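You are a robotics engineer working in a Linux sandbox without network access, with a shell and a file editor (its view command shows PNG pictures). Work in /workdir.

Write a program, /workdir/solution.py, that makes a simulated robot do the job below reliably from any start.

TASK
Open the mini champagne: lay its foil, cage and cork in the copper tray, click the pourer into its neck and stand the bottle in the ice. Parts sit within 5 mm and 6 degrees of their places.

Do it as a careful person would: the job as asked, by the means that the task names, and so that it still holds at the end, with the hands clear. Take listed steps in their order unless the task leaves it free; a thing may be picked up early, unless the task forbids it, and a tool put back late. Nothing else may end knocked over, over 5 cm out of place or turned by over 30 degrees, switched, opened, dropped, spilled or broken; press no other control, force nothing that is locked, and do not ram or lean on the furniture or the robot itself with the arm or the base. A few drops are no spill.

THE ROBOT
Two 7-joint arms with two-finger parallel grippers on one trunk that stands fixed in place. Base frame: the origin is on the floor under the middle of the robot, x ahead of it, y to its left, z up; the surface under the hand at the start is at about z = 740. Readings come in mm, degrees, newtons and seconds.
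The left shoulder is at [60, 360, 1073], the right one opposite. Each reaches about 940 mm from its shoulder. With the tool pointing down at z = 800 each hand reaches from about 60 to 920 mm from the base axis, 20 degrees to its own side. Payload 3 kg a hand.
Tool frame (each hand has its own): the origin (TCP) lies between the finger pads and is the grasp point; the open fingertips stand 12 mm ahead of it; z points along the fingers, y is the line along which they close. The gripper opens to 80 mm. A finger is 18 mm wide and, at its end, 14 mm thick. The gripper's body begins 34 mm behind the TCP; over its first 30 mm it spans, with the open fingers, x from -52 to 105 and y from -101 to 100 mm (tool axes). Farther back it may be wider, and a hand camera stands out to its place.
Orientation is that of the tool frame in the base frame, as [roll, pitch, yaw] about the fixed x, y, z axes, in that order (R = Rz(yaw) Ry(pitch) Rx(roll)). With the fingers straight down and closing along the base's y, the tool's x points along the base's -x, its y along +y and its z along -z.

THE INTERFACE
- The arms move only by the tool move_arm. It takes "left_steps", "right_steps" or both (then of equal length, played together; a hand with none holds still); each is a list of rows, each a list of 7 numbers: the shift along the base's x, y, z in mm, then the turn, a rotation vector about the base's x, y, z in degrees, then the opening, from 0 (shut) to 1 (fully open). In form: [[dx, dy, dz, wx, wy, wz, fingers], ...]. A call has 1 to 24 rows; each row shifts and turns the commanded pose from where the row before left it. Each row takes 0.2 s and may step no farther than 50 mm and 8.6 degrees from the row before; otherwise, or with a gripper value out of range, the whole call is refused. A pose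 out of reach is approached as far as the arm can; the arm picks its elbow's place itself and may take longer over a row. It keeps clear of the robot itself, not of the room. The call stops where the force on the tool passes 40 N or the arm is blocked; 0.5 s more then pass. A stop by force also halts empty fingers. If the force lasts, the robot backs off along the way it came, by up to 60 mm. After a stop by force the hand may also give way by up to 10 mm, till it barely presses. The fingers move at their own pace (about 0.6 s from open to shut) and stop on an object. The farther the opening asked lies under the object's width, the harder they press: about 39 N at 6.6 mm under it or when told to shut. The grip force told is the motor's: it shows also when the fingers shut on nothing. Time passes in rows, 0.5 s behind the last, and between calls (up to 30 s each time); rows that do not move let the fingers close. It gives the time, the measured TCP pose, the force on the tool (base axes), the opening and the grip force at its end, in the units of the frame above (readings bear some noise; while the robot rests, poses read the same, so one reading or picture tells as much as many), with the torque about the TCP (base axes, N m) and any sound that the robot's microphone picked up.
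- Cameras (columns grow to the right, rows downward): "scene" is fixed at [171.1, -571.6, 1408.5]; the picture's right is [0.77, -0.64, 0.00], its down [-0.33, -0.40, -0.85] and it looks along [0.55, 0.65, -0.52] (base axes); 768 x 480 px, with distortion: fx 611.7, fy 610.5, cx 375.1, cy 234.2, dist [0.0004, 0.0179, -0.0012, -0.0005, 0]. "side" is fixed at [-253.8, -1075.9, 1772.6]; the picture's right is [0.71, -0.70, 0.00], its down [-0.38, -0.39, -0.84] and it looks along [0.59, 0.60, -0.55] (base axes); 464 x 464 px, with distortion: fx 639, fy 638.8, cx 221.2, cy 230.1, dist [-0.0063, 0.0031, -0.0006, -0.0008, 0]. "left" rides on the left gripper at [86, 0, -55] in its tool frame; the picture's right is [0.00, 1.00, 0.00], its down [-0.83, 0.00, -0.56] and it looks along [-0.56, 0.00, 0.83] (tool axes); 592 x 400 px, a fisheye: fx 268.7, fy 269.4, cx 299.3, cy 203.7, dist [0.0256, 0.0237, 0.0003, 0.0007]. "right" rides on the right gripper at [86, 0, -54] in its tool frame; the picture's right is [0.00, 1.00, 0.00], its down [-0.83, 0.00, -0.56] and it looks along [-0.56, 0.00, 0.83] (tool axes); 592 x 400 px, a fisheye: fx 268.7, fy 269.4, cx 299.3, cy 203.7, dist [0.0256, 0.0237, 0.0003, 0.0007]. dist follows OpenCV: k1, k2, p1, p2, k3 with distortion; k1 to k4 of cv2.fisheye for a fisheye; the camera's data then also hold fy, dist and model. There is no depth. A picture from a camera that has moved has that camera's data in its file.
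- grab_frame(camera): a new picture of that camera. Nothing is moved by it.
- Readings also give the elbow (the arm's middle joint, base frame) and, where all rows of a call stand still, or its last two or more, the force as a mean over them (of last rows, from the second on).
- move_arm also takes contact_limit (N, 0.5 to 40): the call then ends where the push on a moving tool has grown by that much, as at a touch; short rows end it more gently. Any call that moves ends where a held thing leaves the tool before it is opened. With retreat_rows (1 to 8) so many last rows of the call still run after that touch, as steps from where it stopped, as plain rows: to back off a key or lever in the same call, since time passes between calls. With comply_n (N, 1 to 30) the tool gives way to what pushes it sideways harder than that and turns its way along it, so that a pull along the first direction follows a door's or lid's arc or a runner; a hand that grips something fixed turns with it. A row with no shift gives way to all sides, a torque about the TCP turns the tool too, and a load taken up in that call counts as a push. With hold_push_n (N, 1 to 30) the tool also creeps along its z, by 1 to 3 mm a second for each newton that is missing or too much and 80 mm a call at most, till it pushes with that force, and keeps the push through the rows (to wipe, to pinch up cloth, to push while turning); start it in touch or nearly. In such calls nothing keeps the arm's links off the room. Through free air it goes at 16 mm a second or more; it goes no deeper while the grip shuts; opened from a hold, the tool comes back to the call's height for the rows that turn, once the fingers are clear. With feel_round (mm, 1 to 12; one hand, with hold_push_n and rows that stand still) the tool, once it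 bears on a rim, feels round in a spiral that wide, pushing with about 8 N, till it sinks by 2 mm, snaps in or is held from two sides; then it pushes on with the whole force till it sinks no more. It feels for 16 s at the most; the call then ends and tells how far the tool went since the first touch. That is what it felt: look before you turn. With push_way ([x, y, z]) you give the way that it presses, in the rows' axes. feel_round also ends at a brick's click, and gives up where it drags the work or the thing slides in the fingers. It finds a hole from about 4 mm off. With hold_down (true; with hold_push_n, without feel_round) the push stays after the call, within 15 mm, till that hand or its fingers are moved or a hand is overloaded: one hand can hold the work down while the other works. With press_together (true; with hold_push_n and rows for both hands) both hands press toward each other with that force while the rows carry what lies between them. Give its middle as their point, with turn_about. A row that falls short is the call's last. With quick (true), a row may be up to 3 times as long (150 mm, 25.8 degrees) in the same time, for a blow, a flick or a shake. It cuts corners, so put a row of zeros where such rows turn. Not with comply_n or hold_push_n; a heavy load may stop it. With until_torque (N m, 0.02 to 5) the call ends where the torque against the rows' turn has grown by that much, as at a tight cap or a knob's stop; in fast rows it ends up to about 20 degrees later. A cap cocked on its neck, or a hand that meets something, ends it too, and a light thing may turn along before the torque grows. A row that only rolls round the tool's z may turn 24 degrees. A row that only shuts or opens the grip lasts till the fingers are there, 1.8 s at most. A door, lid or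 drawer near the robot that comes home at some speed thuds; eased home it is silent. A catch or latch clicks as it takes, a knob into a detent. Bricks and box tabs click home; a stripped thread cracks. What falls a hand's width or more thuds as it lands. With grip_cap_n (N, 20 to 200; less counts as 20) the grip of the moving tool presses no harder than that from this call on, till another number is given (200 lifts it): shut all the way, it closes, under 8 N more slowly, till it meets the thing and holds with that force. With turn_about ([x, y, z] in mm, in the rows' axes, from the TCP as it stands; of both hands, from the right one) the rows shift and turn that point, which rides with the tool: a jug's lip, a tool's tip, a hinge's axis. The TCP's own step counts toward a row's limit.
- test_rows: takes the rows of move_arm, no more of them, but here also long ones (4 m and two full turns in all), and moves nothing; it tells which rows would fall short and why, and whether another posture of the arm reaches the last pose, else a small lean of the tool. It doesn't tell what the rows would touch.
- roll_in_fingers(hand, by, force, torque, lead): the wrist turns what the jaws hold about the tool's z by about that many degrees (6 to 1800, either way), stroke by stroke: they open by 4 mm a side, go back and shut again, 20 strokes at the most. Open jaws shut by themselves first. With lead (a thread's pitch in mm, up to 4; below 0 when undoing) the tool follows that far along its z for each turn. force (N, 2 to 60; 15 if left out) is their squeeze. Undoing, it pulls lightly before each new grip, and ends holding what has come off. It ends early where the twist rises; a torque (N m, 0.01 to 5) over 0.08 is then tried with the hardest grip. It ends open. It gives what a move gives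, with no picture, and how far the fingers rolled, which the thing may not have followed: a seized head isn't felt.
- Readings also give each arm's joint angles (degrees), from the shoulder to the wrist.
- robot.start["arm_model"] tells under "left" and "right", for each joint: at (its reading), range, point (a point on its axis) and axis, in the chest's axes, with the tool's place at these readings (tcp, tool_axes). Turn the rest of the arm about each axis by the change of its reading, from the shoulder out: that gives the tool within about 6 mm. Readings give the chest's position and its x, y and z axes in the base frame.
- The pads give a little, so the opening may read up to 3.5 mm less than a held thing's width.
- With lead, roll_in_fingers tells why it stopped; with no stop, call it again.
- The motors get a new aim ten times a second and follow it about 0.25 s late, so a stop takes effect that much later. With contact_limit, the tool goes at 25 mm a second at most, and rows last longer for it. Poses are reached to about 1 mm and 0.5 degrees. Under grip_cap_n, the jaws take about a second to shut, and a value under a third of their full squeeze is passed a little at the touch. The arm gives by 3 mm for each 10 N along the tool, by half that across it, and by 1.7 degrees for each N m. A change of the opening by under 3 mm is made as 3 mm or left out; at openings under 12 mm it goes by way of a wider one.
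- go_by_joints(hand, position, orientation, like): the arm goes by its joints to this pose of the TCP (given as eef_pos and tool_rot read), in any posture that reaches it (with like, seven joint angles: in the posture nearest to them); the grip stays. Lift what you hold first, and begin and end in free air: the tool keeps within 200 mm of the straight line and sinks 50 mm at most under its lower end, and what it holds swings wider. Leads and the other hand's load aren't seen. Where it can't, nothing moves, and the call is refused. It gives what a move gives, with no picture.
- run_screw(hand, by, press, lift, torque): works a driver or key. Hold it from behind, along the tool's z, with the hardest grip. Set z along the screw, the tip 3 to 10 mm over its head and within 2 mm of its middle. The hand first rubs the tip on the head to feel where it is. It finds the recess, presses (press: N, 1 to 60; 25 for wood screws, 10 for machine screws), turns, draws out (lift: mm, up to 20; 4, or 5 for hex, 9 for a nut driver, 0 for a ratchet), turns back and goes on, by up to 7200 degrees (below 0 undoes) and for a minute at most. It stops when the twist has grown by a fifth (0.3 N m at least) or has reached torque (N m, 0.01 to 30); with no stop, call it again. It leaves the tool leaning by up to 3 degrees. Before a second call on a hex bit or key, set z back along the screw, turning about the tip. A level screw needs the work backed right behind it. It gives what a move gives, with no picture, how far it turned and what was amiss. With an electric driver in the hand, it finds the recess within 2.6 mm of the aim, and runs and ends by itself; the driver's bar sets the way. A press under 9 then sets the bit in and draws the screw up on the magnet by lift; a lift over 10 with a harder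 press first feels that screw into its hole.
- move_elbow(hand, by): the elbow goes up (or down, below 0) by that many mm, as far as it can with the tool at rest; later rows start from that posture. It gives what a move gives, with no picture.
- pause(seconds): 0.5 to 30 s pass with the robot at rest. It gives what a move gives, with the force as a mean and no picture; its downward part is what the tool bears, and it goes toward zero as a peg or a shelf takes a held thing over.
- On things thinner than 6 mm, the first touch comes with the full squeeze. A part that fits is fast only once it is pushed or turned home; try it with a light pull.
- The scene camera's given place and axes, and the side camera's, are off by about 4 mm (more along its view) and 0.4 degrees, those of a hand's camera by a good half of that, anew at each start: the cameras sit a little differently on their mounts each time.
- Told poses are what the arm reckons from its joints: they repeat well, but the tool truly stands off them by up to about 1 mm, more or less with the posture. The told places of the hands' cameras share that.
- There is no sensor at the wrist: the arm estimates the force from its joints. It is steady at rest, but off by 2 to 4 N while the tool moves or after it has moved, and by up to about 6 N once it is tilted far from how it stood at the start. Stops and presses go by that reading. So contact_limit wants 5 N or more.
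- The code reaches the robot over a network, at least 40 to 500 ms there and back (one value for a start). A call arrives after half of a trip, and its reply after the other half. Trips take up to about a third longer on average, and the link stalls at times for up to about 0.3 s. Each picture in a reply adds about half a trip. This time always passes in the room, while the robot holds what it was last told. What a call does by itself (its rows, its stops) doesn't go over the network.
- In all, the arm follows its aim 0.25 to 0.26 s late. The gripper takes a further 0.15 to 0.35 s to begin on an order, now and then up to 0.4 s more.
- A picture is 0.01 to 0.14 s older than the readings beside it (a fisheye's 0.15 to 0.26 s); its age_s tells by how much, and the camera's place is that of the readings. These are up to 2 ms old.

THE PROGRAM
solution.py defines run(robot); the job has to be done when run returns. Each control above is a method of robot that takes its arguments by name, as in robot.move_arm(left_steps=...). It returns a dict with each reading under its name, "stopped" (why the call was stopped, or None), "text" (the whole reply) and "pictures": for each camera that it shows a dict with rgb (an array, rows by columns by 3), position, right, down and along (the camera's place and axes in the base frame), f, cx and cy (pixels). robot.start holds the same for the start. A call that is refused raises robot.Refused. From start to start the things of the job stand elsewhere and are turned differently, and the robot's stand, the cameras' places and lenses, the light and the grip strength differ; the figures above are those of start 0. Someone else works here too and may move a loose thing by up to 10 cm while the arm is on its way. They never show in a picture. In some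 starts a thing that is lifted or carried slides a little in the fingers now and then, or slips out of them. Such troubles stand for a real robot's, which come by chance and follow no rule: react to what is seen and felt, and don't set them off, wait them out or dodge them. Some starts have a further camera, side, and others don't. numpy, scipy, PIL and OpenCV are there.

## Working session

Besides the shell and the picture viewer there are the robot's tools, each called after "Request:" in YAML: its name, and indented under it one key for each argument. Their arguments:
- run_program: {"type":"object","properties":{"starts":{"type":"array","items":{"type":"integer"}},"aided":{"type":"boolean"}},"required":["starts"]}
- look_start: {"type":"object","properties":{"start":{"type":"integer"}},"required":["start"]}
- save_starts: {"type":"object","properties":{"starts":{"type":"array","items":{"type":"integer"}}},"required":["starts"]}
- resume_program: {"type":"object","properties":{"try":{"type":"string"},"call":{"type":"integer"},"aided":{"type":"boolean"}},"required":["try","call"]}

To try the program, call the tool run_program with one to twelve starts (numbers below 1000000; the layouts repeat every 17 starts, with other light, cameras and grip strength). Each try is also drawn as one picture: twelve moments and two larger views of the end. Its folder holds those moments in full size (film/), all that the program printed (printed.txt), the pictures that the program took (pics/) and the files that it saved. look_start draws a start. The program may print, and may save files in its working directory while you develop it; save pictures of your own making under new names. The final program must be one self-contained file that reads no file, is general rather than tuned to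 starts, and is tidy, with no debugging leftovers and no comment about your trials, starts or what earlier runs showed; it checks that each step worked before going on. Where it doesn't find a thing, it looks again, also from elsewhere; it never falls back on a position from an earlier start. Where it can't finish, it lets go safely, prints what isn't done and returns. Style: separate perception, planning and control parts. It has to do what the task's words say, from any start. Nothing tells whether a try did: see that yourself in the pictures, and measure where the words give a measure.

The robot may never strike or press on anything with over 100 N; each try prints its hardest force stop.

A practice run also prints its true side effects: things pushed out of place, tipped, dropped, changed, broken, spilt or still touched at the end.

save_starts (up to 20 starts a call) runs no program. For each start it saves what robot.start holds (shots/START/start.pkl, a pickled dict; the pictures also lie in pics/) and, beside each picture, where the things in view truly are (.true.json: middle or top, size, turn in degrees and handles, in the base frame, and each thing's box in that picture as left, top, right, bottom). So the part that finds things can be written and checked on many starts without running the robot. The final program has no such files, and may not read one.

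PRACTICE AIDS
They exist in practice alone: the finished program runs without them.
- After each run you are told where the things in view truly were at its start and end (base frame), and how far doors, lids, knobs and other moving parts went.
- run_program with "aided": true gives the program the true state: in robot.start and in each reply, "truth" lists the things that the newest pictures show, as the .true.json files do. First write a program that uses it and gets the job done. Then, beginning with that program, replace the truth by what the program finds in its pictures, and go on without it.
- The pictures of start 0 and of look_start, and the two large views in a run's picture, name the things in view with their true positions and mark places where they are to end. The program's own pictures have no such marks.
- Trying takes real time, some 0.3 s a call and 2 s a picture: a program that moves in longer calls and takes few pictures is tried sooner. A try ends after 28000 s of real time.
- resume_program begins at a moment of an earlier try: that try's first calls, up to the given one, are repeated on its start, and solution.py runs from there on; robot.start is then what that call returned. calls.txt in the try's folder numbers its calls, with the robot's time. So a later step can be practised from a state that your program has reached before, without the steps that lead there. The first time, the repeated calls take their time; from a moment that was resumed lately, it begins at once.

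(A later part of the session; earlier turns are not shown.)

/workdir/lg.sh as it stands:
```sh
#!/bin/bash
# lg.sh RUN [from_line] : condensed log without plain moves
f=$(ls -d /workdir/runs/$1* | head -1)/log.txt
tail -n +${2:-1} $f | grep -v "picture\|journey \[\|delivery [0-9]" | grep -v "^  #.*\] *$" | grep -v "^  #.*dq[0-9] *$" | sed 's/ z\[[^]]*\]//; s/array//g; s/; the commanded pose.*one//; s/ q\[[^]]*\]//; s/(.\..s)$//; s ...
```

Request:
run_program:
  starts: [111,113,116,122,128,129,130,131]
  aided: true

```text
start 111: the program ran to its end; ended at 525 s after 250 calls; force stops 0; side effects: none; picture: runs/050_start111/film.png
truly, at the start (base frame, mm): chiller tray middle [798.0, -129.0, 788.0], turned -9.0 degrees; mini champagne bottle middle [761.0, 172.0, 835.0], turned -91.0 degrees; gold foil middle [761.0, 172.0, 932.0], turned -91.0 degrees; copper pourer middle [635.0, 10.0, 777.0], turned -90.0 degrees
truly, at the end (base frame, mm): chiller tray middle [754.0, -144.0, 788.0], turned -30.0 degrees; mini champagne bottle middle [705.0, -116.0, 851.0], turned -28.0 degrees; gold foil middle [807.0, -133.0, 765.0], turned -132.0 degrees; wire cage middle [850.0, -169.0, 761.0], turned -32.0 degrees; small cork middle [794.0, -206.0, 761.0], turned -143.0 degrees; copper pourer middle [705.0, -116.0, 962.0], turned -8.0 degrees
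The job is done.
calls 249 pictures 38 cpu 99s time 524s
rss 400
SCORE foil 1.1/z765/t0 cage 1.5/z761/t0 cork 1.5/z761/t180 bottle 1.5/z851/t0 yaws -2 2 pourer z962

start 113: the program ran to its end; ended at 471 s after 221 calls; force stops 0; side effects: none; picture: runs/050_start113/film.png
truly, at the start (base frame, mm): chiller tray middle [766.0, -71.0, 788.0], turned -95.0 degrees; mini champagne bottle middle [669.0, 194.0, 835.0], turned -52.0 degrees; gold foil middle [669.0, 194.0, 932.0], turned -52.0 degrees; copper pourer middle [585.0, -40.0, 777.0], turned -90.0 degrees
truly, at the end (base frame, mm): chiller tray middle [766.0, -71.0, 788.0], turned -95.0 degrees; mini champagne bottle middle [773.0, -15.0, 851.0], turned -97.0 degrees; gold foil middle [798.0, -113.0, 765.0], turned -73.0 degrees; wire cage middle [783.0, -166.0, 761.0], turned -98.0 degrees; small cork middle [724.0, -135.0, 761.0], turned 156.0 degrees; copper pourer middle [773.0, -15.0, 962.0], turned -132.0 degrees
The job is done.
calls 220 pictures 36 cpu 76s time 470s
rss 388
SCORE foil 1.1/z765/t0 cage 1.9/z761/t0 cork 2.7/z761/t180 bottle 2.5/z851/t0 yaws -3 -2 pourer z962

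start 116: the program ran to its end; ended at 714 s after 358 calls; force stops 0; side effects: none; picture: runs/050_start116/film.png
truly, at the start (base frame, mm): chiller tray middle [798.0, -154.0, 788.0], turned -82.0 degrees; mini champagne bottle middle [730.0, 74.0, 835.0], turned -167.0 degrees; gold foil middle [730.0, 74.0, 932.0], turned -167.0 degrees; copper pourer middle [585.0, -40.0, 777.0], turned -90.0 degrees
truly, at the end (base frame, mm): chiller tray middle [798.0, -154.0, 788.0], turned -82.0 degrees; mini champagne bottle middle [790.0, -100.0, 851.0], turned -74.0 degrees; gold foil middle [899.0, -160.0, 761.0], turned 44.0 degrees; wire cage middle [834.0, -241.0, 761.0], turned -92.0 degrees; small cork middle [772.0, -223.0, 761.0], turned -4.0 degrees; copper pourer middle [790.0, -100.0, 962.0], turned 4.0 degrees; flute foot middle [840.0, -555.0, 756.0], turned -90.0 degrees; flute foot middle [797.0, -633.0, 756.0], turned -90.0 degrees
Trying again, since the foil did not come along with the fingers.
Trying again, since the right arm was stopped: stopped in row 5 (right hand): the held thing left the tool; the commanded pose is now the measured one.
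Stopped, since these are not in their places: foil. Not done: see that the parts are in place; move the hands clear.
calls 357 pictures 56 cpu 116s time 714s
rss 459
SCORE foil 67.2/z761/t180 cage 4.1/z761/t0 cork 0.5/z761/t180 bottle 0.6/z851/t0 yaws -10 8 pourer z962

start 122: the program ran to its end; ended at 742 s after 309 calls; force stops 0; side effects: none; picture: runs/050_start122/film.png
truly, at the start (base frame, mm): chiller tray middle [751.0, -59.0, 788.0], turned -176.0 degrees; mini champagne bottle middle [621.0, 134.0, 835.0], turned -165.0 degrees; gold foil middle [621.0, 134.0, 932.0], turned -165.0 degrees; copper pourer middle [585.0, -40.0, 777.0], turned -90.0 degrees
truly, at the end (base frame, mm): chiller tray middle [751.0, -59.0, 788.0], turned -176.0 degrees; mini champagne bottle middle [579.0, 131.0, 835.0], turned -165.0 degrees; gold foil middle [714.0, -96.0, 765.0], turned 173.0 degrees; wire cage middle [659.0, -91.0, 761.0], turned -179.0 degrees; small cork middle [689.0, -36.0, 761.0], turned -143.0 degrees; copper pourer middle [579.0, 131.0, 946.0], turned -81.0 degrees
Trying again, since the foil did not come along with the fingers.
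Trying again, since the foil did not come along with the fingers.
Trying again, since the cork is not between the fingers.
Trying again, since the cork is not between the fingers.
Trying again, since the right arm was stopped: the pose is out of reach.
Trying again, since the right arm was stopped: the pose is out of reach.
Trying again, since the right arm was stopped: the pose is out of reach.
Trying again, since the right arm was stopped: the pose is out of reach.
Trying again, since the right arm was stopped: the pose is out of reach.
Trying again, since the right arm was stopped: the pose is out of reach.
Trying again, since the right arm was stopped: the pose is out of reach.
Trying again, since the right arm was stopped: the pose is out of reach.
Trying again, since the right arm was stopped: the pose is out of reach.
Trying again, since the right arm was stopped: the pose is out of reach.
Stopped, since the bottle does not get to its place. Not done: stand the bottle in the ice; see that the pourer still holds; see that the parts are in place; move the hands clear.
calls 308 pictures 43 cpu 246s time 741s
rss 413
SCORE foil 0.8/z765/t0 cage 1.1/z761/t0 cork 9.1/z761/t180 bottle 293.5/z835/t0 yaws -3 11 pourer z946

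start 128: the program ran to its end; ended at 497 s after 267 calls; force stops 0; side effects: none; picture: runs/050_start128/film.png
truly, at the start (base frame, mm): chiller tray middle [798.0, -129.0, 788.0], turned -9.0 degrees; mini champagne bottle middle [761.0, 172.0, 835.0], turned -91.0 degrees; gold foil middle [761.0, 172.0, 932.0], turned -91.0 degrees; copper pourer middle [635.0, 10.0, 777.0], turned -90.0 degrees
truly, at the end (base frame, mm): chiller tray middle [756.0, -144.0, 788.0], turned -29.0 degrees; mini champagne bottle middle [707.0, -117.0, 851.0], turned -27.0 degrees; gold foil middle [811.0, -132.0, 765.0], turned -134.0 degrees; wire cage middle [853.0, -168.0, 761.0], turned -31.0 degrees; small cork middle [795.0, -207.0, 761.0], turned -88.0 degrees; copper pourer middle [707.0, -117.0, 962.0], turned -10.0 degrees
Trying again, since the foil did not come along with the fingers.
Trying again, since the foil did not come along with the fingers.
The job is done.
calls 266 pictures 36 cpu 98s time 496s
rss 408
SCORE foil 3.1/z765/t0 cage 1.8/z761/t0 cork 1.2/z761/t180 bottle 1.0/z851/t0 yaws -2 2 pourer z962

start 129: the program ran to its end; ended at 513 s after 268 calls; force stops 0; side effects: none; picture: runs/050_start129/film.png
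truly, at the start (base frame, mm): chiller tray middle [733.0, -139.0, 788.0], turned -72.0 degrees; mini champagne bottle middle [714.0, 91.0, 835.0], turned 119.0 degrees; gold foil middle [714.0, 91.0, 932.0], turned 119.0 degrees; copper pourer middle [585.0, -40.0, 777.0], turned -90.0 degrees
truly, at the end (base frame, mm): chiller tray middle [733.0, -139.0, 788.0], turned -72.0 degrees; mini champagne bottle middle [715.0, -87.0, 851.0], turned -71.0 degrees; gold foil middle [778.0, -169.0, 765.0], turned 87.0 degrees; wire cage middle [787.0, -221.0, 761.0], turned -71.0 degrees; small cork middle [722.0, -211.0, 761.0], turned 83.0 degrees; copper pourer middle [715.0, -87.0, 962.0], turned 83.0 degrees
The job is done.
calls 267 pictures 41 cpu 77s time 512s
rss 419
SCORE foil 2.8/z765/t0 cage 1.1/z761/t0 cork 2.3/z761/t180 bottle 1.1/z851/t0 yaws 1 1 pourer z962

start 130: the program ran to its end; ended at 496 s after 192 calls; force stops 0; side effects: mini is still touched; picture: runs/050_start130/film.png
truly, at the start (base frame, mm): chiller tray middle [766.0, -71.0, 788.0], turned -95.0 degrees; mini champagne bottle middle [669.0, 194.0, 835.0], turned -52.0 degrees; gold foil middle [669.0, 194.0, 932.0], turned -52.0 degrees; copper pourer middle [585.0, -40.0, 777.0], turned -90.0 degrees
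truly, at the end (base frame, mm): chiller tray middle [766.0, -71.0, 788.0], turned -95.0 degrees; mini champagne bottle middle [554.0, 201.0, 835.0], turned -45.0 degrees; gold foil middle [797.0, -113.0, 765.0], turned -73.0 degrees; wire cage middle [782.0, -167.0, 761.0], turned -97.0 degrees; small cork middle [724.0, -134.0, 761.0], turned 136.0 degrees; copper pourer middle [554.0, 201.0, 946.0], turned -80.0 degrees
Stopped, since there is no way to take the bottle. Not done: stand the bottle in the ice; see that the pourer still holds; see that the parts are in place; move the hands clear.
calls 191 pictures 27 cpu 97s time 495s
rss 406
SCORE foil 1.0/z765/t0 cage 1.0/z761/t0 cork 2.0/z761/t180 bottle 306.9/z835/t0 yaws -2 50 pourer z946

start 131: the program ran to its end; ended at 524 s after 240 calls; force stops 0; side effects: none; picture: runs/050_start131/film.png
truly, at the start (base frame, mm): chiller tray middle [777.0, -208.0, 788.0], turned -3.0 degrees; mini champagne bottle middle [662.0, 100.0, 835.0], turned 125.0 degrees; gold foil middle [662.0, 100.0, 932.0], turned 125.0 degrees; copper pourer middle [635.0, -90.0, 777.0], turned -90.0 degrees
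truly, at the end (base frame, mm): chiller tray middle [733.0, -221.0, 788.0], turned -4.0 degrees; mini champagne bottle middle [679.0, -216.0, 851.0], turned -2.0 degrees; gold foil middle [776.0, -188.0, 765.0], turned 93.0 degrees; wire cage middle [829.0, -204.0, 761.0], turned -4.0 degrees; small cork middle [797.0, -260.0, 761.0], turned 15.0 degrees; copper pourer middle [679.0, -216.0, 962.0], turned 159.0 degrees
The job is done.
calls 239 pictures 36 cpu 110s time 523s
rss 386
SCORE foil 1.1/z765/t0 cage 1.4/z761/t0 cork 1.7/z761/t180 bottle 1.5/z851/t0 yaws 0 2 pourer z962
```

```bash
cd /workdir; ./lg.sh 050_start116 | awk '/approach foil/{f=1} f' | grep -v "label_is" | head -110
```

```text
 approach foil cost 0.8 pick [581.1 118.6 943.4] h-40 t-16 l-0 anchor tray 
 #46 84s r 2 [581.5 119.3 956.3] h-41 t-15 l-0 F[-1.9 2.6 -1.3] w33.8/20 heard: pop
 #53 93s r 14 [580.4 119.1 944.7] h-40 t-16 l-0 F[-0.6 1.5 -0.1] w33.8/32 stopped in row 1 (right hand): the held thing left the tool
 confirm bottle True [578.2 118.9 740.6] y-160.4 ERR [-1.7 -0.3 0.6] yaw 4.6 tilt 0.7/1 
 approach foil cost 0.8 pick [580.5 118.4 943.6] h-40 t-16 l-0 anchor tray 
 confirm tray True [ 796.3 -153.9 740. ] y-82.2 ERR [ -1.7 0.1 -48. ] yaw -0.2 tilt 0.0/0 
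 carry [ 836.4 -188.8 777. ] h-92 t-15 l-0 
 lower -2.1 
 confirm foil True [ 835.5 -190.2 744. ] y147.7 ERR [-1.5 -0.2 0. ] yaw 3.7 tilt 0.0/0 
 misplacement foil 2.1 views 1 
 confirm bottle True [578.6 117.5 739.6] y-168.4 ERR [-2.2 -1.7 -0.4] yaw -3.4 tilt 0.2/0 
 confirm bottle True [579. 117.5 739.7] y-168.4 ERR [-0.6 -1.3 -0.3] yaw -3.4 tilt 0.2/0 
 approach cage cost 0.7 pick [579.8 117.8 943.7] h22 t-15 l0 anchor tray 
 #98 166s r 13 [ 579.6 117.9 1000.1] h22 t-15 l0 F[-0.5 1.8 -3.1] w28.8/34 heard: pop
 confirm tray True [ 796.8 -153.2 740. ] y-81.8 ERR [ -1.2 0.8 -48. ] yaw 0.2 tilt 0.0/0 
 twist 4.0 err 9.6
 carry [ 835.1 -243.7 773. ] h104 t-15 l-0 
 #106 182s r 20 {'contact_limit': 5} [ 834.6 -244.1 776.2] h104 t-15 l-0 F[-1.6 1.6 0.7] w28.3/34 stopped in row 20 (right hand): touch; the commanded pose now lies on th
 #107 183s r 4 {'contact_limit': 5} [ 835.8 -243.5 776.2] h104 t-15 l-0 F[-1.5 3.4 -0.6] w28.3/34 stopped in row 4 (right hand): touch; the commanded pose now lies on the
 lower 3.2 
 confirm cage True [ 833.9 -241.2 744. ] y-82.0 ERR [-0.1 -0.2 0.5] yaw 10.0 tilt 0.0/0 
 misplacement cage 2.8 views 1 
 confirm bottle True [580.4 117.9 739.3] y-168.4 ERR [ 0.5 -0.8 -0.7] yaw -3.4 tilt 0.2/0 
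 approach cork cost 3.8 pick [577.2 116.5 945.3] h32 t45 l-0 anchor None (20.4s)
 #123 227s r 12 [577.6 116.7 987. ] h32 t45 l-0 F[-0.5 1. -2.7] w23.7/34 heard: pop
 carry [ 582.5 -187. 757. ] h120 t-45 l0 
 lower -0.9 
 confirm cork True [ 600.5 -216.7 753. ] y-149.1 ERR [-0.2 0.9 1. ] yaw -35.1 tilt 90.0/76 
 confirm cork True [ 599.7 -217.5 748.4] y-115.8 ERR [-0.8 -0.3 0.6] yaw -1.8 tilt 76.0/76 
 confirm cork True [ 599.7 -217.1 748.4] y-116.2 ERR [-0.7 0.1 0.6] yaw -2.2 tilt 76.0/76 
 approach cork cost 3.0 pick [ 599.8 -217.4 757.7] h121 t29 l-0 anchor None 
 !! cork MOVED by [ 0. 0. 42.] now [ 592. -203. 794.] yaw -112.0 tilt 77
 carry [ 599.6 -219.6 776.1] h-52 t-59 l0 
 #151 293s r 20 {'contact_limit': 5} [ 599.4 -219.9 776.2] h-52 t-59 l0 F[ 1.3 0.6 -0.8] w14.3/34 stopped in row 20 (right hand): touch; the commanded pose now lies on th
 lower 0.1 
 confirm cork True [ 597.6 -219.5 774. ] y-31.6 ERR [-1.4 -0.5 0. ] yaw 3.4 tilt 180.0/180 
 confirm cork True [ 597.8 -219.5 774. ] y-31.6 ERR [-1.2 -0.5 0. ] yaw 3.4 tilt 180.0/180 
 approach cork cost 0.4 pick [ 597.8 -219.5 772. ] h18 t15 l0 anchor tray 
 !! cork MOVED by [ 0. 0. 41.] now [ 599. -219. 798.] yaw -22.0 tilt 179
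 confirm tray True [ 797. -153.3 740. ] y-81.8 ERR [ -1. 0.7 -48. ] yaw 0.2 tilt 0.0/0 
 carry [ 771.6 -222.6 776. ] h38 t15 l0 
 lower -0.2 
 confirm cork True [ 770.9 -223.1 778. ] y-12.1 ERR [-1.1 -0.1 0. ] yaw -8.1 tilt 180.0/180 
 misplacement cork 0.9 views 1 
 confirm stand True [584.1 -39.1 740. ] y0.0 ERR [ -0.9 0.9 -37. ] yaw 90.0 tilt 0.0/0 
 approach pourer cost 0.3 pick [584.1 -39.1 781. ] h130 t0 l0 anchor bottle 
 !! pourer MOVED by [ 0. 1. 45.] now [585. -39. 822.] yaw -89.0 tilt 0
 confirm bottle True [579.5 119.6 739.9] y-168.4 ERR [-0.1 0.7 -0.1] yaw -3.4 tilt 0.2/0 
 carry [580.3 120. 949.9] h132 t0 l0 
 #187 358s r 20 {'contact_limit': 5} [580. 120.1 952.7] h132 t0 l0 F[-1.1 0.4 -1.5] w25.8/34 stopped in row 20 (right hand): touch; the commanded pose now lies on the row
 lower 0.8 
 #189 364s r 10 {'hold_push_n': 21} [580.9 120.9 951.3] h131 t0 l-0 F[-6.2 -3.6 20.6] w25.8/34 heard: snap
 confirm tray True [ 797.3 -153.3 740. ] y-81.9 ERR [ -0.7 0.7 -48. ] yaw 0.1 tilt 0.0/0 
 confirm foil True [ 835.4 -190.4 744. ] y147.7 ERR [-1.6 -0.4 0. ] yaw 3.7 tilt 0.0/0 
 confirm cage True [ 833.7 -241.1 744. ] y-82.0 ERR [-0.3 -0.1 0.5] yaw 10.0 tilt 0.0/0 
 confirm cork True [ 770.7 -223.2 778. ] y-12.1 ERR [-1.3 -0.2 0. ] yaw -8.1 tilt 180.0/180 
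 misplacement foil 2.3 views 2 
 misplacement cage 3.8 views 2 
 find cage False 
 find cage True [ 833.1 -240.4 744. ] y-82.0 ERR [-0.9 0.6 0.5] yaw 10.0 tilt 0.0/0 
 misplacement cage 3.5 views 2 
 misplacement cork 0.9 views 2 
 confirm bottle True [577.7 118.1 739.3] y-167.5 ERR [-2.2 -0.6 -0.7] yaw -2.5 tilt 0.2/0 
 confirm bottle True [578.8 118.1 739.2] y-167.5 ERR [-1. -0.5 -0.8] yaw -2.5 tilt 0.3/0 
 approach bottle cost 3.7 pick [579.2 118.8 905.2] h13 t60 l-0 anchor tray 
 !! bottle MOVED by [-1. 1. 26.] now [579. 120. 861.] yaw -165.0 tilt 0
 !! pourer MOVED by [-1. -1. 26.] now [579. 119. 972.] yaw -87.0 tilt 0
 !! bottle MOVED by [ 1. -1. -26.] now [580. 119. 835.] yaw -166.0 tilt 0
 #225 431s r 24 [ 579.5 118.2 1075.5] h13 t60 l-0 F[-1.8 1.5 -1. ] w0.0/27 stopped in row 5 (right hand): the held thing left the tool heard: thud
 carry raised Setback('the right arm was stopped: stopped in row 5 (right hand): the held thing left the tool') 
 confirm bottle True [580.3 118.9 739.4] y-167.2 ERR [ 0. -0.4 -0.6] yaw -1.2 tilt 0.2/0 
 confirm bottle True [578.7 117.7 739.2] y-169.2 ERR [-1. -1.1 -0.8] yaw -3.2 tilt 0.3/0 
 confirm bottle True [577.9 117.7 739.7] y-169.2 ERR [-2. -0.8 -0.3] yaw -3.2 tilt 0.3/0 
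 approach bottle cost 1.4 pick [578.1 118.6 905.7] h-99 t-52 l-0 anchor None 
 !! pourer MOVED by [-2. 0. 0.] now [578. 119. 946.] yaw -88.0 tilt 0
 !! bottle MOVED by [-1. 0. 26.] now [579. 119. 861.] yaw -166.0 tilt 1
 !! pourer MOVED by [ 0. 1. 26.] now [578. 120. 972.] yaw -88.0 tilt 1
 carry [578.7 117.7 906. ] h-32 t-52 l-0 
 lower 0.0 
 confirm bottle True [577.2 118.2 740. ] y-102.0 ERR [-0.7 -1.4 0. ] yaw -3.0 tilt 0.3/0 
 confirm bottle True [577.5 118.3 739.2] y-102.0 ERR [-0.7 -1.3 -0.8] yaw -3.0 tilt 0.3/0 
 confirm bottle True [577.2 118.5 739.3] y-102.0 ERR [-0.9 -1. -0.7] yaw -3.0 tilt 0.3/0 
 approach bottle cost 0.8 pick [577. 119.3 905.3] h-102 t-52 l0 anchor tray 
 !! bottle MOVED by [ 0. 0. 25.] now [578. 120. 860.] yaw -99.0 tilt 0
 !! pourer MOVED by [ 0. 0. 25.] now [578. 120. 971.] yaw -21.0 tilt 0
 confirm tray True [ 796.7 -153.7 740. ] y-82.1 ERR [ -1.3 0.3 -48. ] yaw -0.1 tilt 0.0/0 
 carry [789.2 -99.2 922. ] h-82 t-52 l0 
 !! foil MOVED by [34. 5. 26.] now [ 871. -185. 791.] yaw 134.0 tilt 41
 #273 528s r 21 {'contact_limit': 5} [ 789.7 -100.1 923.4] h-82 t-53 l0 F[-0.5 1.6 -4.8] w28.8/34 stopped in row 21 (right hand): touch; the commanded pose now lies on th
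 lower 1.4 
 !! foil MOVED by [ 29. 24. -29.] now [ 900. -161. 762.] yaw 45.0 tilt 178
 confirm bottle True [ 788.2 -101. 756. ] y-82.3 ERR [-1.7 -0.6 -0. ] yaw -8.3 tilt 0.2/0 
 misplacement bottle 2.2 views 1 
 confirm tray True [ 796.5 -154.1 740. ] y-82.2 ERR [ -1.5 -0.1 -48. ] yaw -0.2 tilt 0.0/0 
 confirm foil False 
 find foil False 
 find foil True [ 898.1 -158.1 740. ] y-0.0 ERR [-0.9 1.9 0. ] yaw -44.0 tilt 0.0/180 
 confirm cage True [ 832.8 -241.1 744. ] y-82.0 ERR [-1.2 -0.1 0.5] yaw 10.0 tilt 0.0/0 
 confirm cork True [ 770.6 -223.2 778. ] y-12.1 ERR [-1.4 -0.2 0. ] yaw -8.1 tilt 180.0/180 
 misplacement foil 67.6 views 2 
 find foil False 
 find foil True [ 897.3 -158.2 740. ] y-0.0 ERR [-1.7 1.8 0. ] yaw -44.0 tilt 0.0/180 
 misplacement foil 66.9 views 2 
 misplacement cage 3.7 views 3 
 find cage False 
 find cage True [ 832.7 -240.7 744. ] y-82.0 ERR [-1.3 0.3 0.5] yaw 10.0 tilt 0.0/0 
 misplacement cage 3.5 views 2 
 misplacement cork 0.8 views 3 
 approach raised NoWay('there is no way to take the foil') (10.5s)
 confirm tray True [ 796.5 -153.2 740. ] y-82.1 ERR [ -1.5 0.8 -48. ] yaw -0.1 tilt 0.0/0 
```

```bash
cd /workdir; grep -n "" runs/050_start116/log.txt | sed -n '/#4[4-9] \|#5[0-9] \|#6[0-9] /p' | cut -c1-150; grep -A8 "carry \[789.2" runs/050_start116/log.txt | cut -c1-190; grep -B9 "carry \[789.2" runs/050_start116/log.txt | cut -c1-190; ls runs/050_start116/film
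```

```text
55:  #44 82s r 2  [581.1 118.7 945.2] h-41 t-15 l-1 F[  2.8   2.5 -13.4] w33.8/20 q[28 38 14 83  7 63 77]  
56:  #45 83s r 2  [581.1 118.7 946.8] h-41 t-15 l-1 F[  1.6   2.  -16.4] w33.8/20 q[28 38 14 83  7 63 77]  
57:  #46 84s r 2  [581.5 119.3 956.3] h-41 t-15 l-0 F[-1.9  2.6 -1.3] w33.8/20 q[28 38 14 82  7 64 77]   heard: pop
58:  #47 85s r 1  [581.3 119.3 955.5] h-41 t-15 l-0 F[-0.8  2.9 -1.7] w53.8/0 q[28 38 14 82  7 64 77]  
59:  #48 86s r 3  [580.9 118.8 944.7] h-41 t-15 l-0 F[0.6 2.6 0.5] w53.8/0 q[28 38 14 83  7 63 77]  
60:  #49 88s r 1  [580.7 118.8 944.9] h-40 t-15 l-0 F[-0.2  2.2 -0.5] w42.8/0 q[28 38 14 83  7 63 76]  
61:  #50 90s r 1  [580.7 118.8 945.2] h-40 t-15 l-0 F[-0.6  2.2 -0.4] w34.7/3 q[28 38 14 83  7 63 76]  
62:  #51 90s r 1  [580.6 118.7 945.2] h-40 t-15 l-0 F[-0.9  1.8 -0.8] w41.6/0 q[28 38 14 83  7 63 76]  
63:  #52 92s r 1  [580.6 119.  944.5] h-40 t-16 l-0 F[-0.4  2.2  0. ] w33.8/32 q[28 38 14 83  8 63 76]  
64:  #53 93s r 14  [580.4 119.1 944.7] h-40 t-16 l-0 F[-0.6  1.5 -0.1] w33.8/32 q[28 38 14 83  8 63 76]  stopped in row 1 (right hand): the held thing
65:  #54 94s r 1  [580.4 119.1 944.9] h-40 t-16 l-0 F[-0.4  1.7  0.2] w53.6/0 q[28 38 14 83  8 63 76]  
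66:  #55 96s r 5  [591.1 109.8 993.3] h-40 t-16 l-0 F[ 0.1  0.7 -1.6] w53.6/0 q[27 36 14 79  8 69 76]  
68:  #56 98s r 1  [591.6 110.8 990.9] h-40 t-16 l-0 F[-0.3  1.5 -0.7] w53.6/0 q[27 36 14 79  8 69 76]  
69:  #58 picture 8 right
72:  #59 101s r 1  [591.1 109.9 992.1] h-40 t-15 l-0 F[-2.   2.1 -2.4] w53.6/0 q[28 36 14 80  8 69 77]  
73:  #60 104s r 11 {'contact_limit': 7.0} [580.1 118.9 942.8] h-41 t-16 l-0 F[ 1.2 -0.3  0.8] w53.6/0 q[28 38 14 83  8 63 76]  
74:  #61 105s r 1 {'grip_cap_n': 26} [580.1 119.  943.1] h-40 t-16 l-0 F[0.9 0.8 0. ] w33.8/24 q[28 38 14 83  8 63 76]  
75:  #62 106s r 1 {'grip_cap_n': 26} [580.1 119.  943.1] h-40 t-16 l-0 F[0.6 0.3 0. ] w33.8/23 q[28 38 14 83  8 63 76]  
76:  #63 107s r 2  [579.8 119.  945.8] h-40 t-16 l-0 F[-1.3  0.6 -2.5] w33.8/24 q[28 38 14 83  8 63 76]  
77:  #64 108s r 2  [580.  119.1 949.3] h-40 t-16 l-0 F[-1.3  0.1 -1.4] w33.4/22 q[28 38 14 83  8 63 77]  
78:  #65 109s r 2  [579.8 119.  953. ] h-40 t-16 l-0 F[-2.   2.6 -4.4] w33.1/22 q[28 38 14 83  8 64 77]  
79:  #66 110s r 1  [579.8 119.  953. ] h-40 t-16 l-0 F[-2.2  2.5 -4.3] w54.3/0 q[28 38 14 83  8 64 77]  
80:  #67 111s r 2  [580.  119.1 942.3] h-40 t-16 l-0 F[-1.2  3.9  0.2] w54.3/0 q[28 38 14 83  8 63 76]  
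81:  #68 112s r 1  [580.  119.2 942.5] h-40 t-16 l-0 F[-0.9  2.4 -1. ] w42.1/0 q[28 38 14 83  8 63 76]  
82:  #69 114s r 1  [580.  119.1 942.6] h-40 t-16 l-0 F[-0.9  2.5 -1. ] w34.5/2 q[28 38 14 83  8 63 76]  
    carry [789.2 -99.2 922. ] h-82 t-52 l0 (0.4s)
  #272 523s r 17 {'contact_limit': 7.0} [ 789.5 -100.1  945.1] h-82 t-53 l0 F[ 0.1  3.  -5.6] w28.8/34 q[10 52 -2 66 58 74 67]  
    !! foil MOVED by [34.  5. 26.] now [ 871. -185.  791.] yaw 134.0 tilt 41
  #273 528s r 21 {'contact_limit': 5} [ 789.7 -100.1  923.4] h-82 t-53 l0 F[-0.5  1.6 -4.8] w28.8/34 q[10 53 -1 66 58 72 66]  stopped in row 21 (right hand): the force on the tool changed by
    lower 1.4 (0.0s)
    !! foil MOVED by [ 29.  24. -29.] now [ 900. -161.  762.] yaw 45.0 tilt 178
  #274 529s r 1  [ 789.7 -100.1  923.6] h-82 t-53 l0 F[ 0.   2.  -2.1] w53.6/0 q[10 53 -1 66 58 72 66]  
  #275 531s r 6  [ 796.2 -155.7  966.2] h-82 t-53 l0 F[-1.   1.9 -4.1] w53.6/0 q[ 6 50 -2 66 56 78 67]  
  #277 picture 39 right
    delivery 12 (0.1s)
  #263 511s r 12  [ 789.1  -98.1 1026.7] h-82 t-53 l0 F[-0.5 -0.2 -7.9] w28.8/34 q[10 46 -2 65 56 77 73]  
  #265 picture 37 right
  #266 514s r 4  [ 789.4 -228.1 1026.6] h-82 t-53 l0 F[ 0.4  1.3 -7. ] w28.8/34 q[ 2 45 -7 66 56 86 66]  
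  #268 picture 38 right
  #269 517s r 4  [ 790.   -99.2 1026.4] h-82 t-53 l0 F[-1.   3.2 -7.7] w28.8/34 q[10 47 -3 64 56 78 73]  
    confirm tray True [ 796.7 -153.7  740. ] y-82.1 z[0. 0. 1.] ERR [ -1.3   0.3 -48. ] yaw -0.1 tilt 0.0/0 (0.1s)
  #270 518s r 1  [ 789.   -98.  1027.6] h-82 t-53 l0 F[-0.8  1.3 -7.7] w28.8/34 q[11 46 -3 65 57 78 73]  
  #271 519s r 1  [ 789.5  -99.9 1026.1] h-82 t-52 l-0 F[-0.9 -0.2 -6. ] w28.8/34 q[10 46 -3 64 56 78 74]  
    carry [789.2 -99.2 922. ] h-82 t-52 l0 (0.4s)
00_0s.png
01_36s.png
02_61s.png
03_95s.png
04_120s.png
05_160s.png
06_221s.png
07_283s.png
08_358s.png
09_511s.png
10_635s.png
11_714s.png
```

View /workdir/runs/050_start116/film.png

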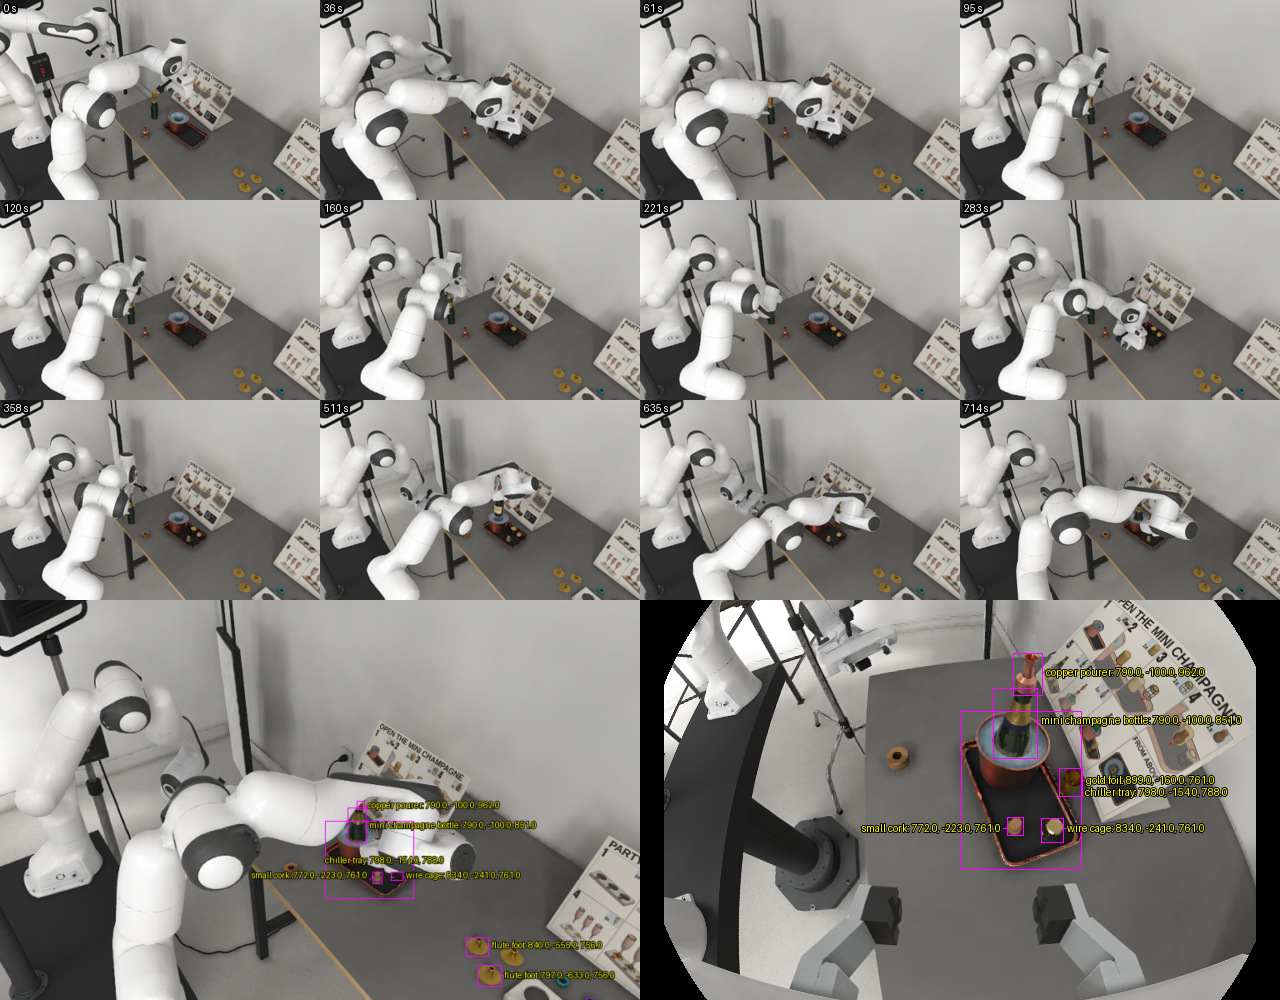

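```bash
cd /workdir; for s in 111 113 116 122 128 129 130 131; do echo "== $s"; awk '/approach foil/{f=1} /misplacement foil/{if(f)exit} f' runs/050_start$s/log.txt | grep "^  #.* r \|lower\|!!" | sed -E 's/^ *#([0-9]+) [0-9]+s r ([0-9J]+) +(\{[^}]*\})? *\[ *[-0-9.]+ +[-0-9.]+ +([0-9.]+) *\].*F\[ *[-0-9.]+ +[-0-9.]+ +([-0-9.]+) *\] (w[^ ]*) q\[[^]]*\]/\3 z\4 \5 \6/; s/stopped in row.*left the tool/LEFT/; s/stopped in.*/touch/; s/grip_cap_n/cap/; s/contact_limit/cl/; s/  */ /g' | tr '\n' '|' | cut -c1-1500; echo; done
```

```text
== 111
 z993.5 0. w52.5/0 |{'cl': 7.0} z943.8 0.8 w52.5/0 |{'cap': 20} z944. 0.4 w34.2/20 |{'cap': 20} z944. 0.5 w34.2/20 | z944.3 -5.3 w34.2/20 | z945.9 -10. w34.2/20 | z948. -14.1 w34.2/20 | z954.2 -0.3 w34.2/20 heard: pop| z955.4 -0.6 w54.3/0 | z943.8 0.2 w54.3/0 | z944.1 0.1 w42.3/0 | z944.1 0. w34.5/5 LEFT; the commanded pose is now the measured one| z1008.1 -0.2 w34.5/4 | z877.2 0.6 w34.5/4 |{'cl': 7.0} z798.6 0.3 w34.5/4 |{'cl': 5} z776.6 0.2 w34.5/4 | lower -0.4 (0.0s)| z776.6 0.3 w53.4/0 | z825.8 -0.8 w53.4/0 | z940.5 -0.2 w53.4/0 | z978.9 0.1 w53.4/0 | z1020.2 -1. w53.4/0 | z959.7 -4.5 w53.4/0 dq2 | z942.5 -3.5 w53.4/0 |

== 113
 z991.5 1.4 w54.0/0 |{'cl': 7.0} z944. 0.5 w54.0/0 |{'cap': 20} z943.9 -0.2 w34.6/17 |{'cap': 20} z943.9 -0.3 w34.6/16 | z944.4 -6.8 w34.6/17 | z946.1 -10.1 w34.6/17 | z947.5 -13.9 w34.6/17 | z955. -0.4 w34.6/17 heard: pop| z956.3 0.5 w53.6/0 | z943.4 0.2 w53.6/0 | z943.1 0.1 w42.6/0 | z943.2 0.2 w33.8/39 LEFT; the commanded pose is now the measured one| z1008.3 -0.1 w31.7/30 heard: pop| z876.6 0.1 w31.7/30 |{'cl': 7.0} z798.3 1. w31.7/30 |{'cl': 5} z775.7 1.8 w31.7/30 | lower -1.3 (0.0s)| z775.7 1.5 w53.8/0 | z824.5 -0.5 w53.8/0 |

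== 116
 z991.4 -1.2 w54.1/0 |{'cl': 7.0} z943.8 -0.1 w54.1/0 |{'cap': 20} z944.3 1.1 w33.8/20 |{'cap': 20} z944.3 1.2 w33.8/20 | z944.3 -6.2 w33.8/20 | z945.2 -13.4 w33.8/20 | z946.8 -16.4 w33.8/20 | z956.3 -1.3 w33.8/20 heard: pop| z955.5 -1.7 w53.8/0 | z944.7 0.5 w53.8/0 | z944.9 -0.5 w42.8/0 | z945.2 -0.4 w34.7/3 | z945.2 -0.8 w41.6/0 | z944.5 0. w33.8/32 | z944.7 -0.1 w33.8/32 LEFT; the commanded pose is now the measured one| z944.9 0.2 w53.6/0 | z993.3 -1.6 w53.6/0 | z990.9 -0.7 w53.6/0 | z992.1 -2.4 w53.6/0 |{'cl': 7.0} z942.8 0.8 w53.6/0 |{'cap': 26} z943.1 0. w33.8/24 |{'cap': 26} z943.1 0. w33.8/23 | z945.8 -2.5 w33.8/24 | z949.3 -1.4 w33.4/22 | z953. -4.4 w33.1/22 | z953. -4.3 w54.3/0 | z942.3 0.2 w54.3/0 | z942.5 -1. w42.1/0 | z942.6 -1. w34.5/2 | z942.6 -1.1 w41.6/0 | z942.6 -1. w34.3/2 | z942.7 -1. w41.4/0 | z942.7 -1. w34.3/4 | z942.7 -1. w34.3/3 | z942.7 -1. w40.2/0 | z942.7 0.3 w33.8/5 | z942.7 0.4 w33.8/6 | z1007. -2.4 w33.8/6 | z877.2 0. w33.8/6 |{'cl': 7.0} z799.1 -0.8 w33.8/5 |{'cl': 5} z774.9 0. w33.8/6 | lower -2.1 (0.0s)| z774.5 -1.9 w53.8/0 | z822.6 -1.8 w53.8/0 |

== 122
 z986.1 1.1 w54.0/0 |{'cl': 7.0} z943.4 2.2 w54.0/0 |{'cap': 20} z943.4 1.5 w34.2/20 |{'cap': 20} z943.4 1.4 w34.2/20 | z943.7 -3.2 w34.2/20 | z946.7 -1.4 w34.2/20 heard: pop| z948.6 -0.3 w54.4/0 | z943.9 2.4 w54.4/0 | z943.9 2.2 w41.4/0 | z943.9 2.4 w41.4/0 | z943.9 2.5 w34.0/3 | z944. 2.3 w41.9/0 | z944. 2.3 w33.8/9 | z944. 1.2 w33.7/40 LEFT; the commanded pose is now the measured one| z944.1 2.2 w53.6/0 | z987.8 1.2 w53.6/0 | z986.4 1.8 w53.6/0 | z986.1 1. w53.6/0 | z986.2 2.5 w53.6/0 |{'cl': 7.0} z943.6 1.8 w53.6/0 |{'cap': 26} z943.3 1.9 w33.8/24 |{'cap': 26} z943.3 1.8 w33.8/24 | z944.4 -4.4 w33.8/24 | z946.3 -6.2 w34.0/24 | z949.3 -9.3 w33.8/25 | z954.6 0.3 w33.1/25 | z955.3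 1.3 w54.2/0 | z943.3 -0.4 w54.2/0 | z943.5 -0.5 w42.3/0 | z943.4 0. w34.7/1 | z943.4 0. w41.8/0 | z943.5 0.3 w34.0/2 | z943.4 -0.3 w41.0/0 | z943.4 -0.4 w34.0/8 | z943.4 -0.2 w34.0/8 | z968. 2.1 w33.3/5 LEFT; the commanded pose is now the measured one| z968. 2.2 w54.4/0 | z1011.7 0.5 w54.4/0 | z986.2 1.6 w54.4/0 |{'cl': 7.0} z942.7 0.4 w54.4/0 |{'cap': 32} z943. 3.2 w33.7/31 |{'cap': 32} z943. 3.1 w33.7/31 | z943.7 -3. w33.7/32 | z946.2 -7. w33.7/31 | z948.2 -9.5 w33.7/32 | z953.1 -8.5 w32.9/28 | z956.2 -5.6 w32.9/29 | z956.4 0.1 w54.2/0 | z944.4 0.7 w54.2/0 | z944.6 0.5 w42.1/0 | z944.6 0.7 w34.4/0 | z944.6 0.6 w41.2/0 | z944.6 0.7 w34.0/3 | z944.6 0.6 w41.0/0 | z944.5 0.7 w34.0/4 | z944.5 0.5 w34.0/4 | z1006.9 0.5 w33.7/3 | z877.4 3.4 w33.7/3 | z877. 1.7 w33.7/2 |{'cl': 7.0} z798.7 2. w33.7/2 |{'

== 128
 z993.6 -0.3 w52.5/0 |{'cl': 7.0} z943.7 0. w52.5/0 |{'cap': 20} z944.1 0.4 w34.3/17 |{'cap': 20} z944.1 0.3 w34.3/17 | z944.4 -5.4 w34.3/17 | z945.8 -9.7 w34.3/17 | z953.7 0.4 w33.7/18 heard: pop| z953.5 -0.7 w54.5/0 | z943. 1.2 w54.5/0 | z943.3 1.3 w41.2/0 | z943.3 1.3 w41.2/0 | z943.4 1.2 w34.0/3 | z943.4 1.3 w42.2/0 | z943.4 1.5 w33.7/39 | z943.4 0.2 w33.7/39 LEFT; the commanded pose is now the measured one| z943.5 1.1 w53.8/0 | z993. -1. w53.8/0 | z992.8 -0.5 w53.8/0 |{'cl': 7.0} z944.1 -0.2 w53.8/0 |{'cap': 26} z944.6 0.3 w34.0/24 |{'cap': 26} z944.6 -0.2 w34.0/24 | z945.2 -3.3 w34.0/24 | z947.5 -7.3 w34.0/24 | z952.8 -3.1 w33.3/21 | z953.6 -0.8 w54.5/0 | z944.5 -0.7 w54.5/0 | z944.6 -0.7 w42.2/0 | z944.8 -0.2 w34.0/3 | z944.7 -0.6 w42.2/0 | z944.9 -0.6 w34.0/4 | z959.9 -0.9 w33.7/4 LEFT; the commanded pose is now the measured one| z960. -0.8 w53.8/0 | z1009.4 -0.8 w53.8/0 | z993.2 0.4 w53.8/0 |{'cl': 7.0} z943.9 0.2 w53.8/0 |{'cap': 32} z944.2 1.9 w33.7/31 |{'cap':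 32} z944.2 2.6 w33.7/31 | z944.3 -3.8 w33.7/31 | z946.1 -8.6 w33.7/31 | z948.7 -12.8 w33.7/31 | z950.1 -15.4 w33.7/31 | z953.5 -10. w33.7/31 | z959.4 -9.1 w33.3/29 | z961.8 -6.3 w33.3/28 | z962.1 0. w54.1/0 | z946.3 0.4 w54.1/0 | z946.5 0.2 w42.6/0 | z946.6 0.5 w34.6/0 | z946.5 0.4 w41.6/0 | z946.6 0.4 w34.0/2 | z946.6 0.2 w40.9/0 | z946.8 0.7 w33.7/4 | z1008.7 -0.9 w33.7/3 | z877. -0.4 w33.7/3 | z876.4 -0.4 w33.7/3 |{'cl': 7.0} z800. 0.1 w33.7/2 | !! foil SLID in right by [-0.3 0. -2.2] now [ 811. -132. 766

== 129
 z991.6 -1.8 w54.1/0 |{'cl': 7.0} z943.6 -1.2 w54.1/0 |{'cap': 20} z943.9 -1.3 w33.7/18 |{'cap': 20} z943.9 -1.4 w33.7/18 | z944. -5.8 w33.7/18 | z948.9 -7.1 w33.7/17 heard: pop| z949.8 -1.4 w53.8/0 | z944. -1. w53.8/0 | z944.1 -1. w44.2/0 | z944.1 -1. w44.2/0 | z944.1 -1. w34.3/1 | z944.1 -1. w41.2/0 | z944.1 -1.1 w36.3/0 | z944.1 -1. w33.7/2 | z944.1 -1.1 w40.9/0 | z944.2 -0.9 w33.7/2 | z944.2 -1.1 w40.6/0 | z944.2 -0.9 w33.7/3 | z944.2 -0.9 w33.7/3 | z944.2 -1.1 w39.6/0 | z944.3 -0.8 w33.7/6 | z944.3 -0.7 w33.7/6 | z1008. -2.5 w33.3/5 | z876.2 -0.5 w33.3/5 | z876.6 -1. w33.3/5 |{'cl': 7.0} z799.2 -0.5 w33.3/5 |{'cl': 5} z777.1 3.3 w33.3/5 | lower 0.1 (0.0s)| z777. -0.9 w54.5/0 | z823.5 -0.9 w54.5/0 |

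== 130
 z991.5 -0.8 w54.0/0 |{'cl': 7.0} z943.7 -0.3 w54.0/0 |{'cap': 20} z943.8 -0.4 w34.4/18 |{'cap': 20} z943.8 0. w34.4/17 | z943.9 -6. w34.4/18 | z944.9 -13. w34.4/18 | z946.8 -18.5 w34.4/18 | z954.3 0.6 w34.4/18 heard: pop| z955.4 -0.2 w53.5/0 | z943.5 -0.9 w53.5/0 | z943.9 0.1 w43.5/0 | z943.9 0. w43.5/0 | z944.1 0. w35.3/3 | z944.1 0.2 w35.3/3 | z944.2 0. w41.4/0 | z943.2 -0.2 w35.3/4 | z943.2 -0.2 w35.3/5 | z1008.6 -1.1 w35.3/4 | z876.7 -1.4 w35.3/4 | z877.5 -1.8 w35.3/4 |{'cl': 7.0} z798.8 0.2 w35.3/4 |{'cl': 5} z776.6 -1.4 w35.3/4 | lower -0.4 (0.0s)| z776.8 -1.4 w54.2/0 | z824.9 -1.4 w54.2/0 |

== 131
{'cl': 7.0} z943.7 0.1 w52.4/0 |{'cap': 20} z943.3 1.3 w34.0/17 |{'cap': 20} z943.3 1.3 w34.0/18 | z943.4 -3.4 w34.0/17 | z945.4 -7.7 w34.0/17 | z952. 2.7 w33.2/19 heard: pop| z951.6 0.7 w54.2/0 | z943.2 0.1 w54.2/0 | z943.3 0.1 w44.2/0 | z943.3 0.2 w44.2/0 | z943.4 0.4 w34.6/1 | z943.3 0.1 w41.4/0 | z943.5 0.2 w34.3/3 | z943.5 0.2 w41.3/0 | z943.6 0.3 w34.2/9 | z943.6 0.3 w34.2/3 | z1007. 0.9 w34.2/3 | z877.6 0.2 w34.2/4 |{'cl': 7.0} z798.4 0.4 w34.2/4 |{'cl': 5} z776.2 0.6 w34.2/4 | lower -0.8 (0.0s)| z776.2 -0.3 w54.2/0 | z823.8 0.3 w54.2/0 |
```

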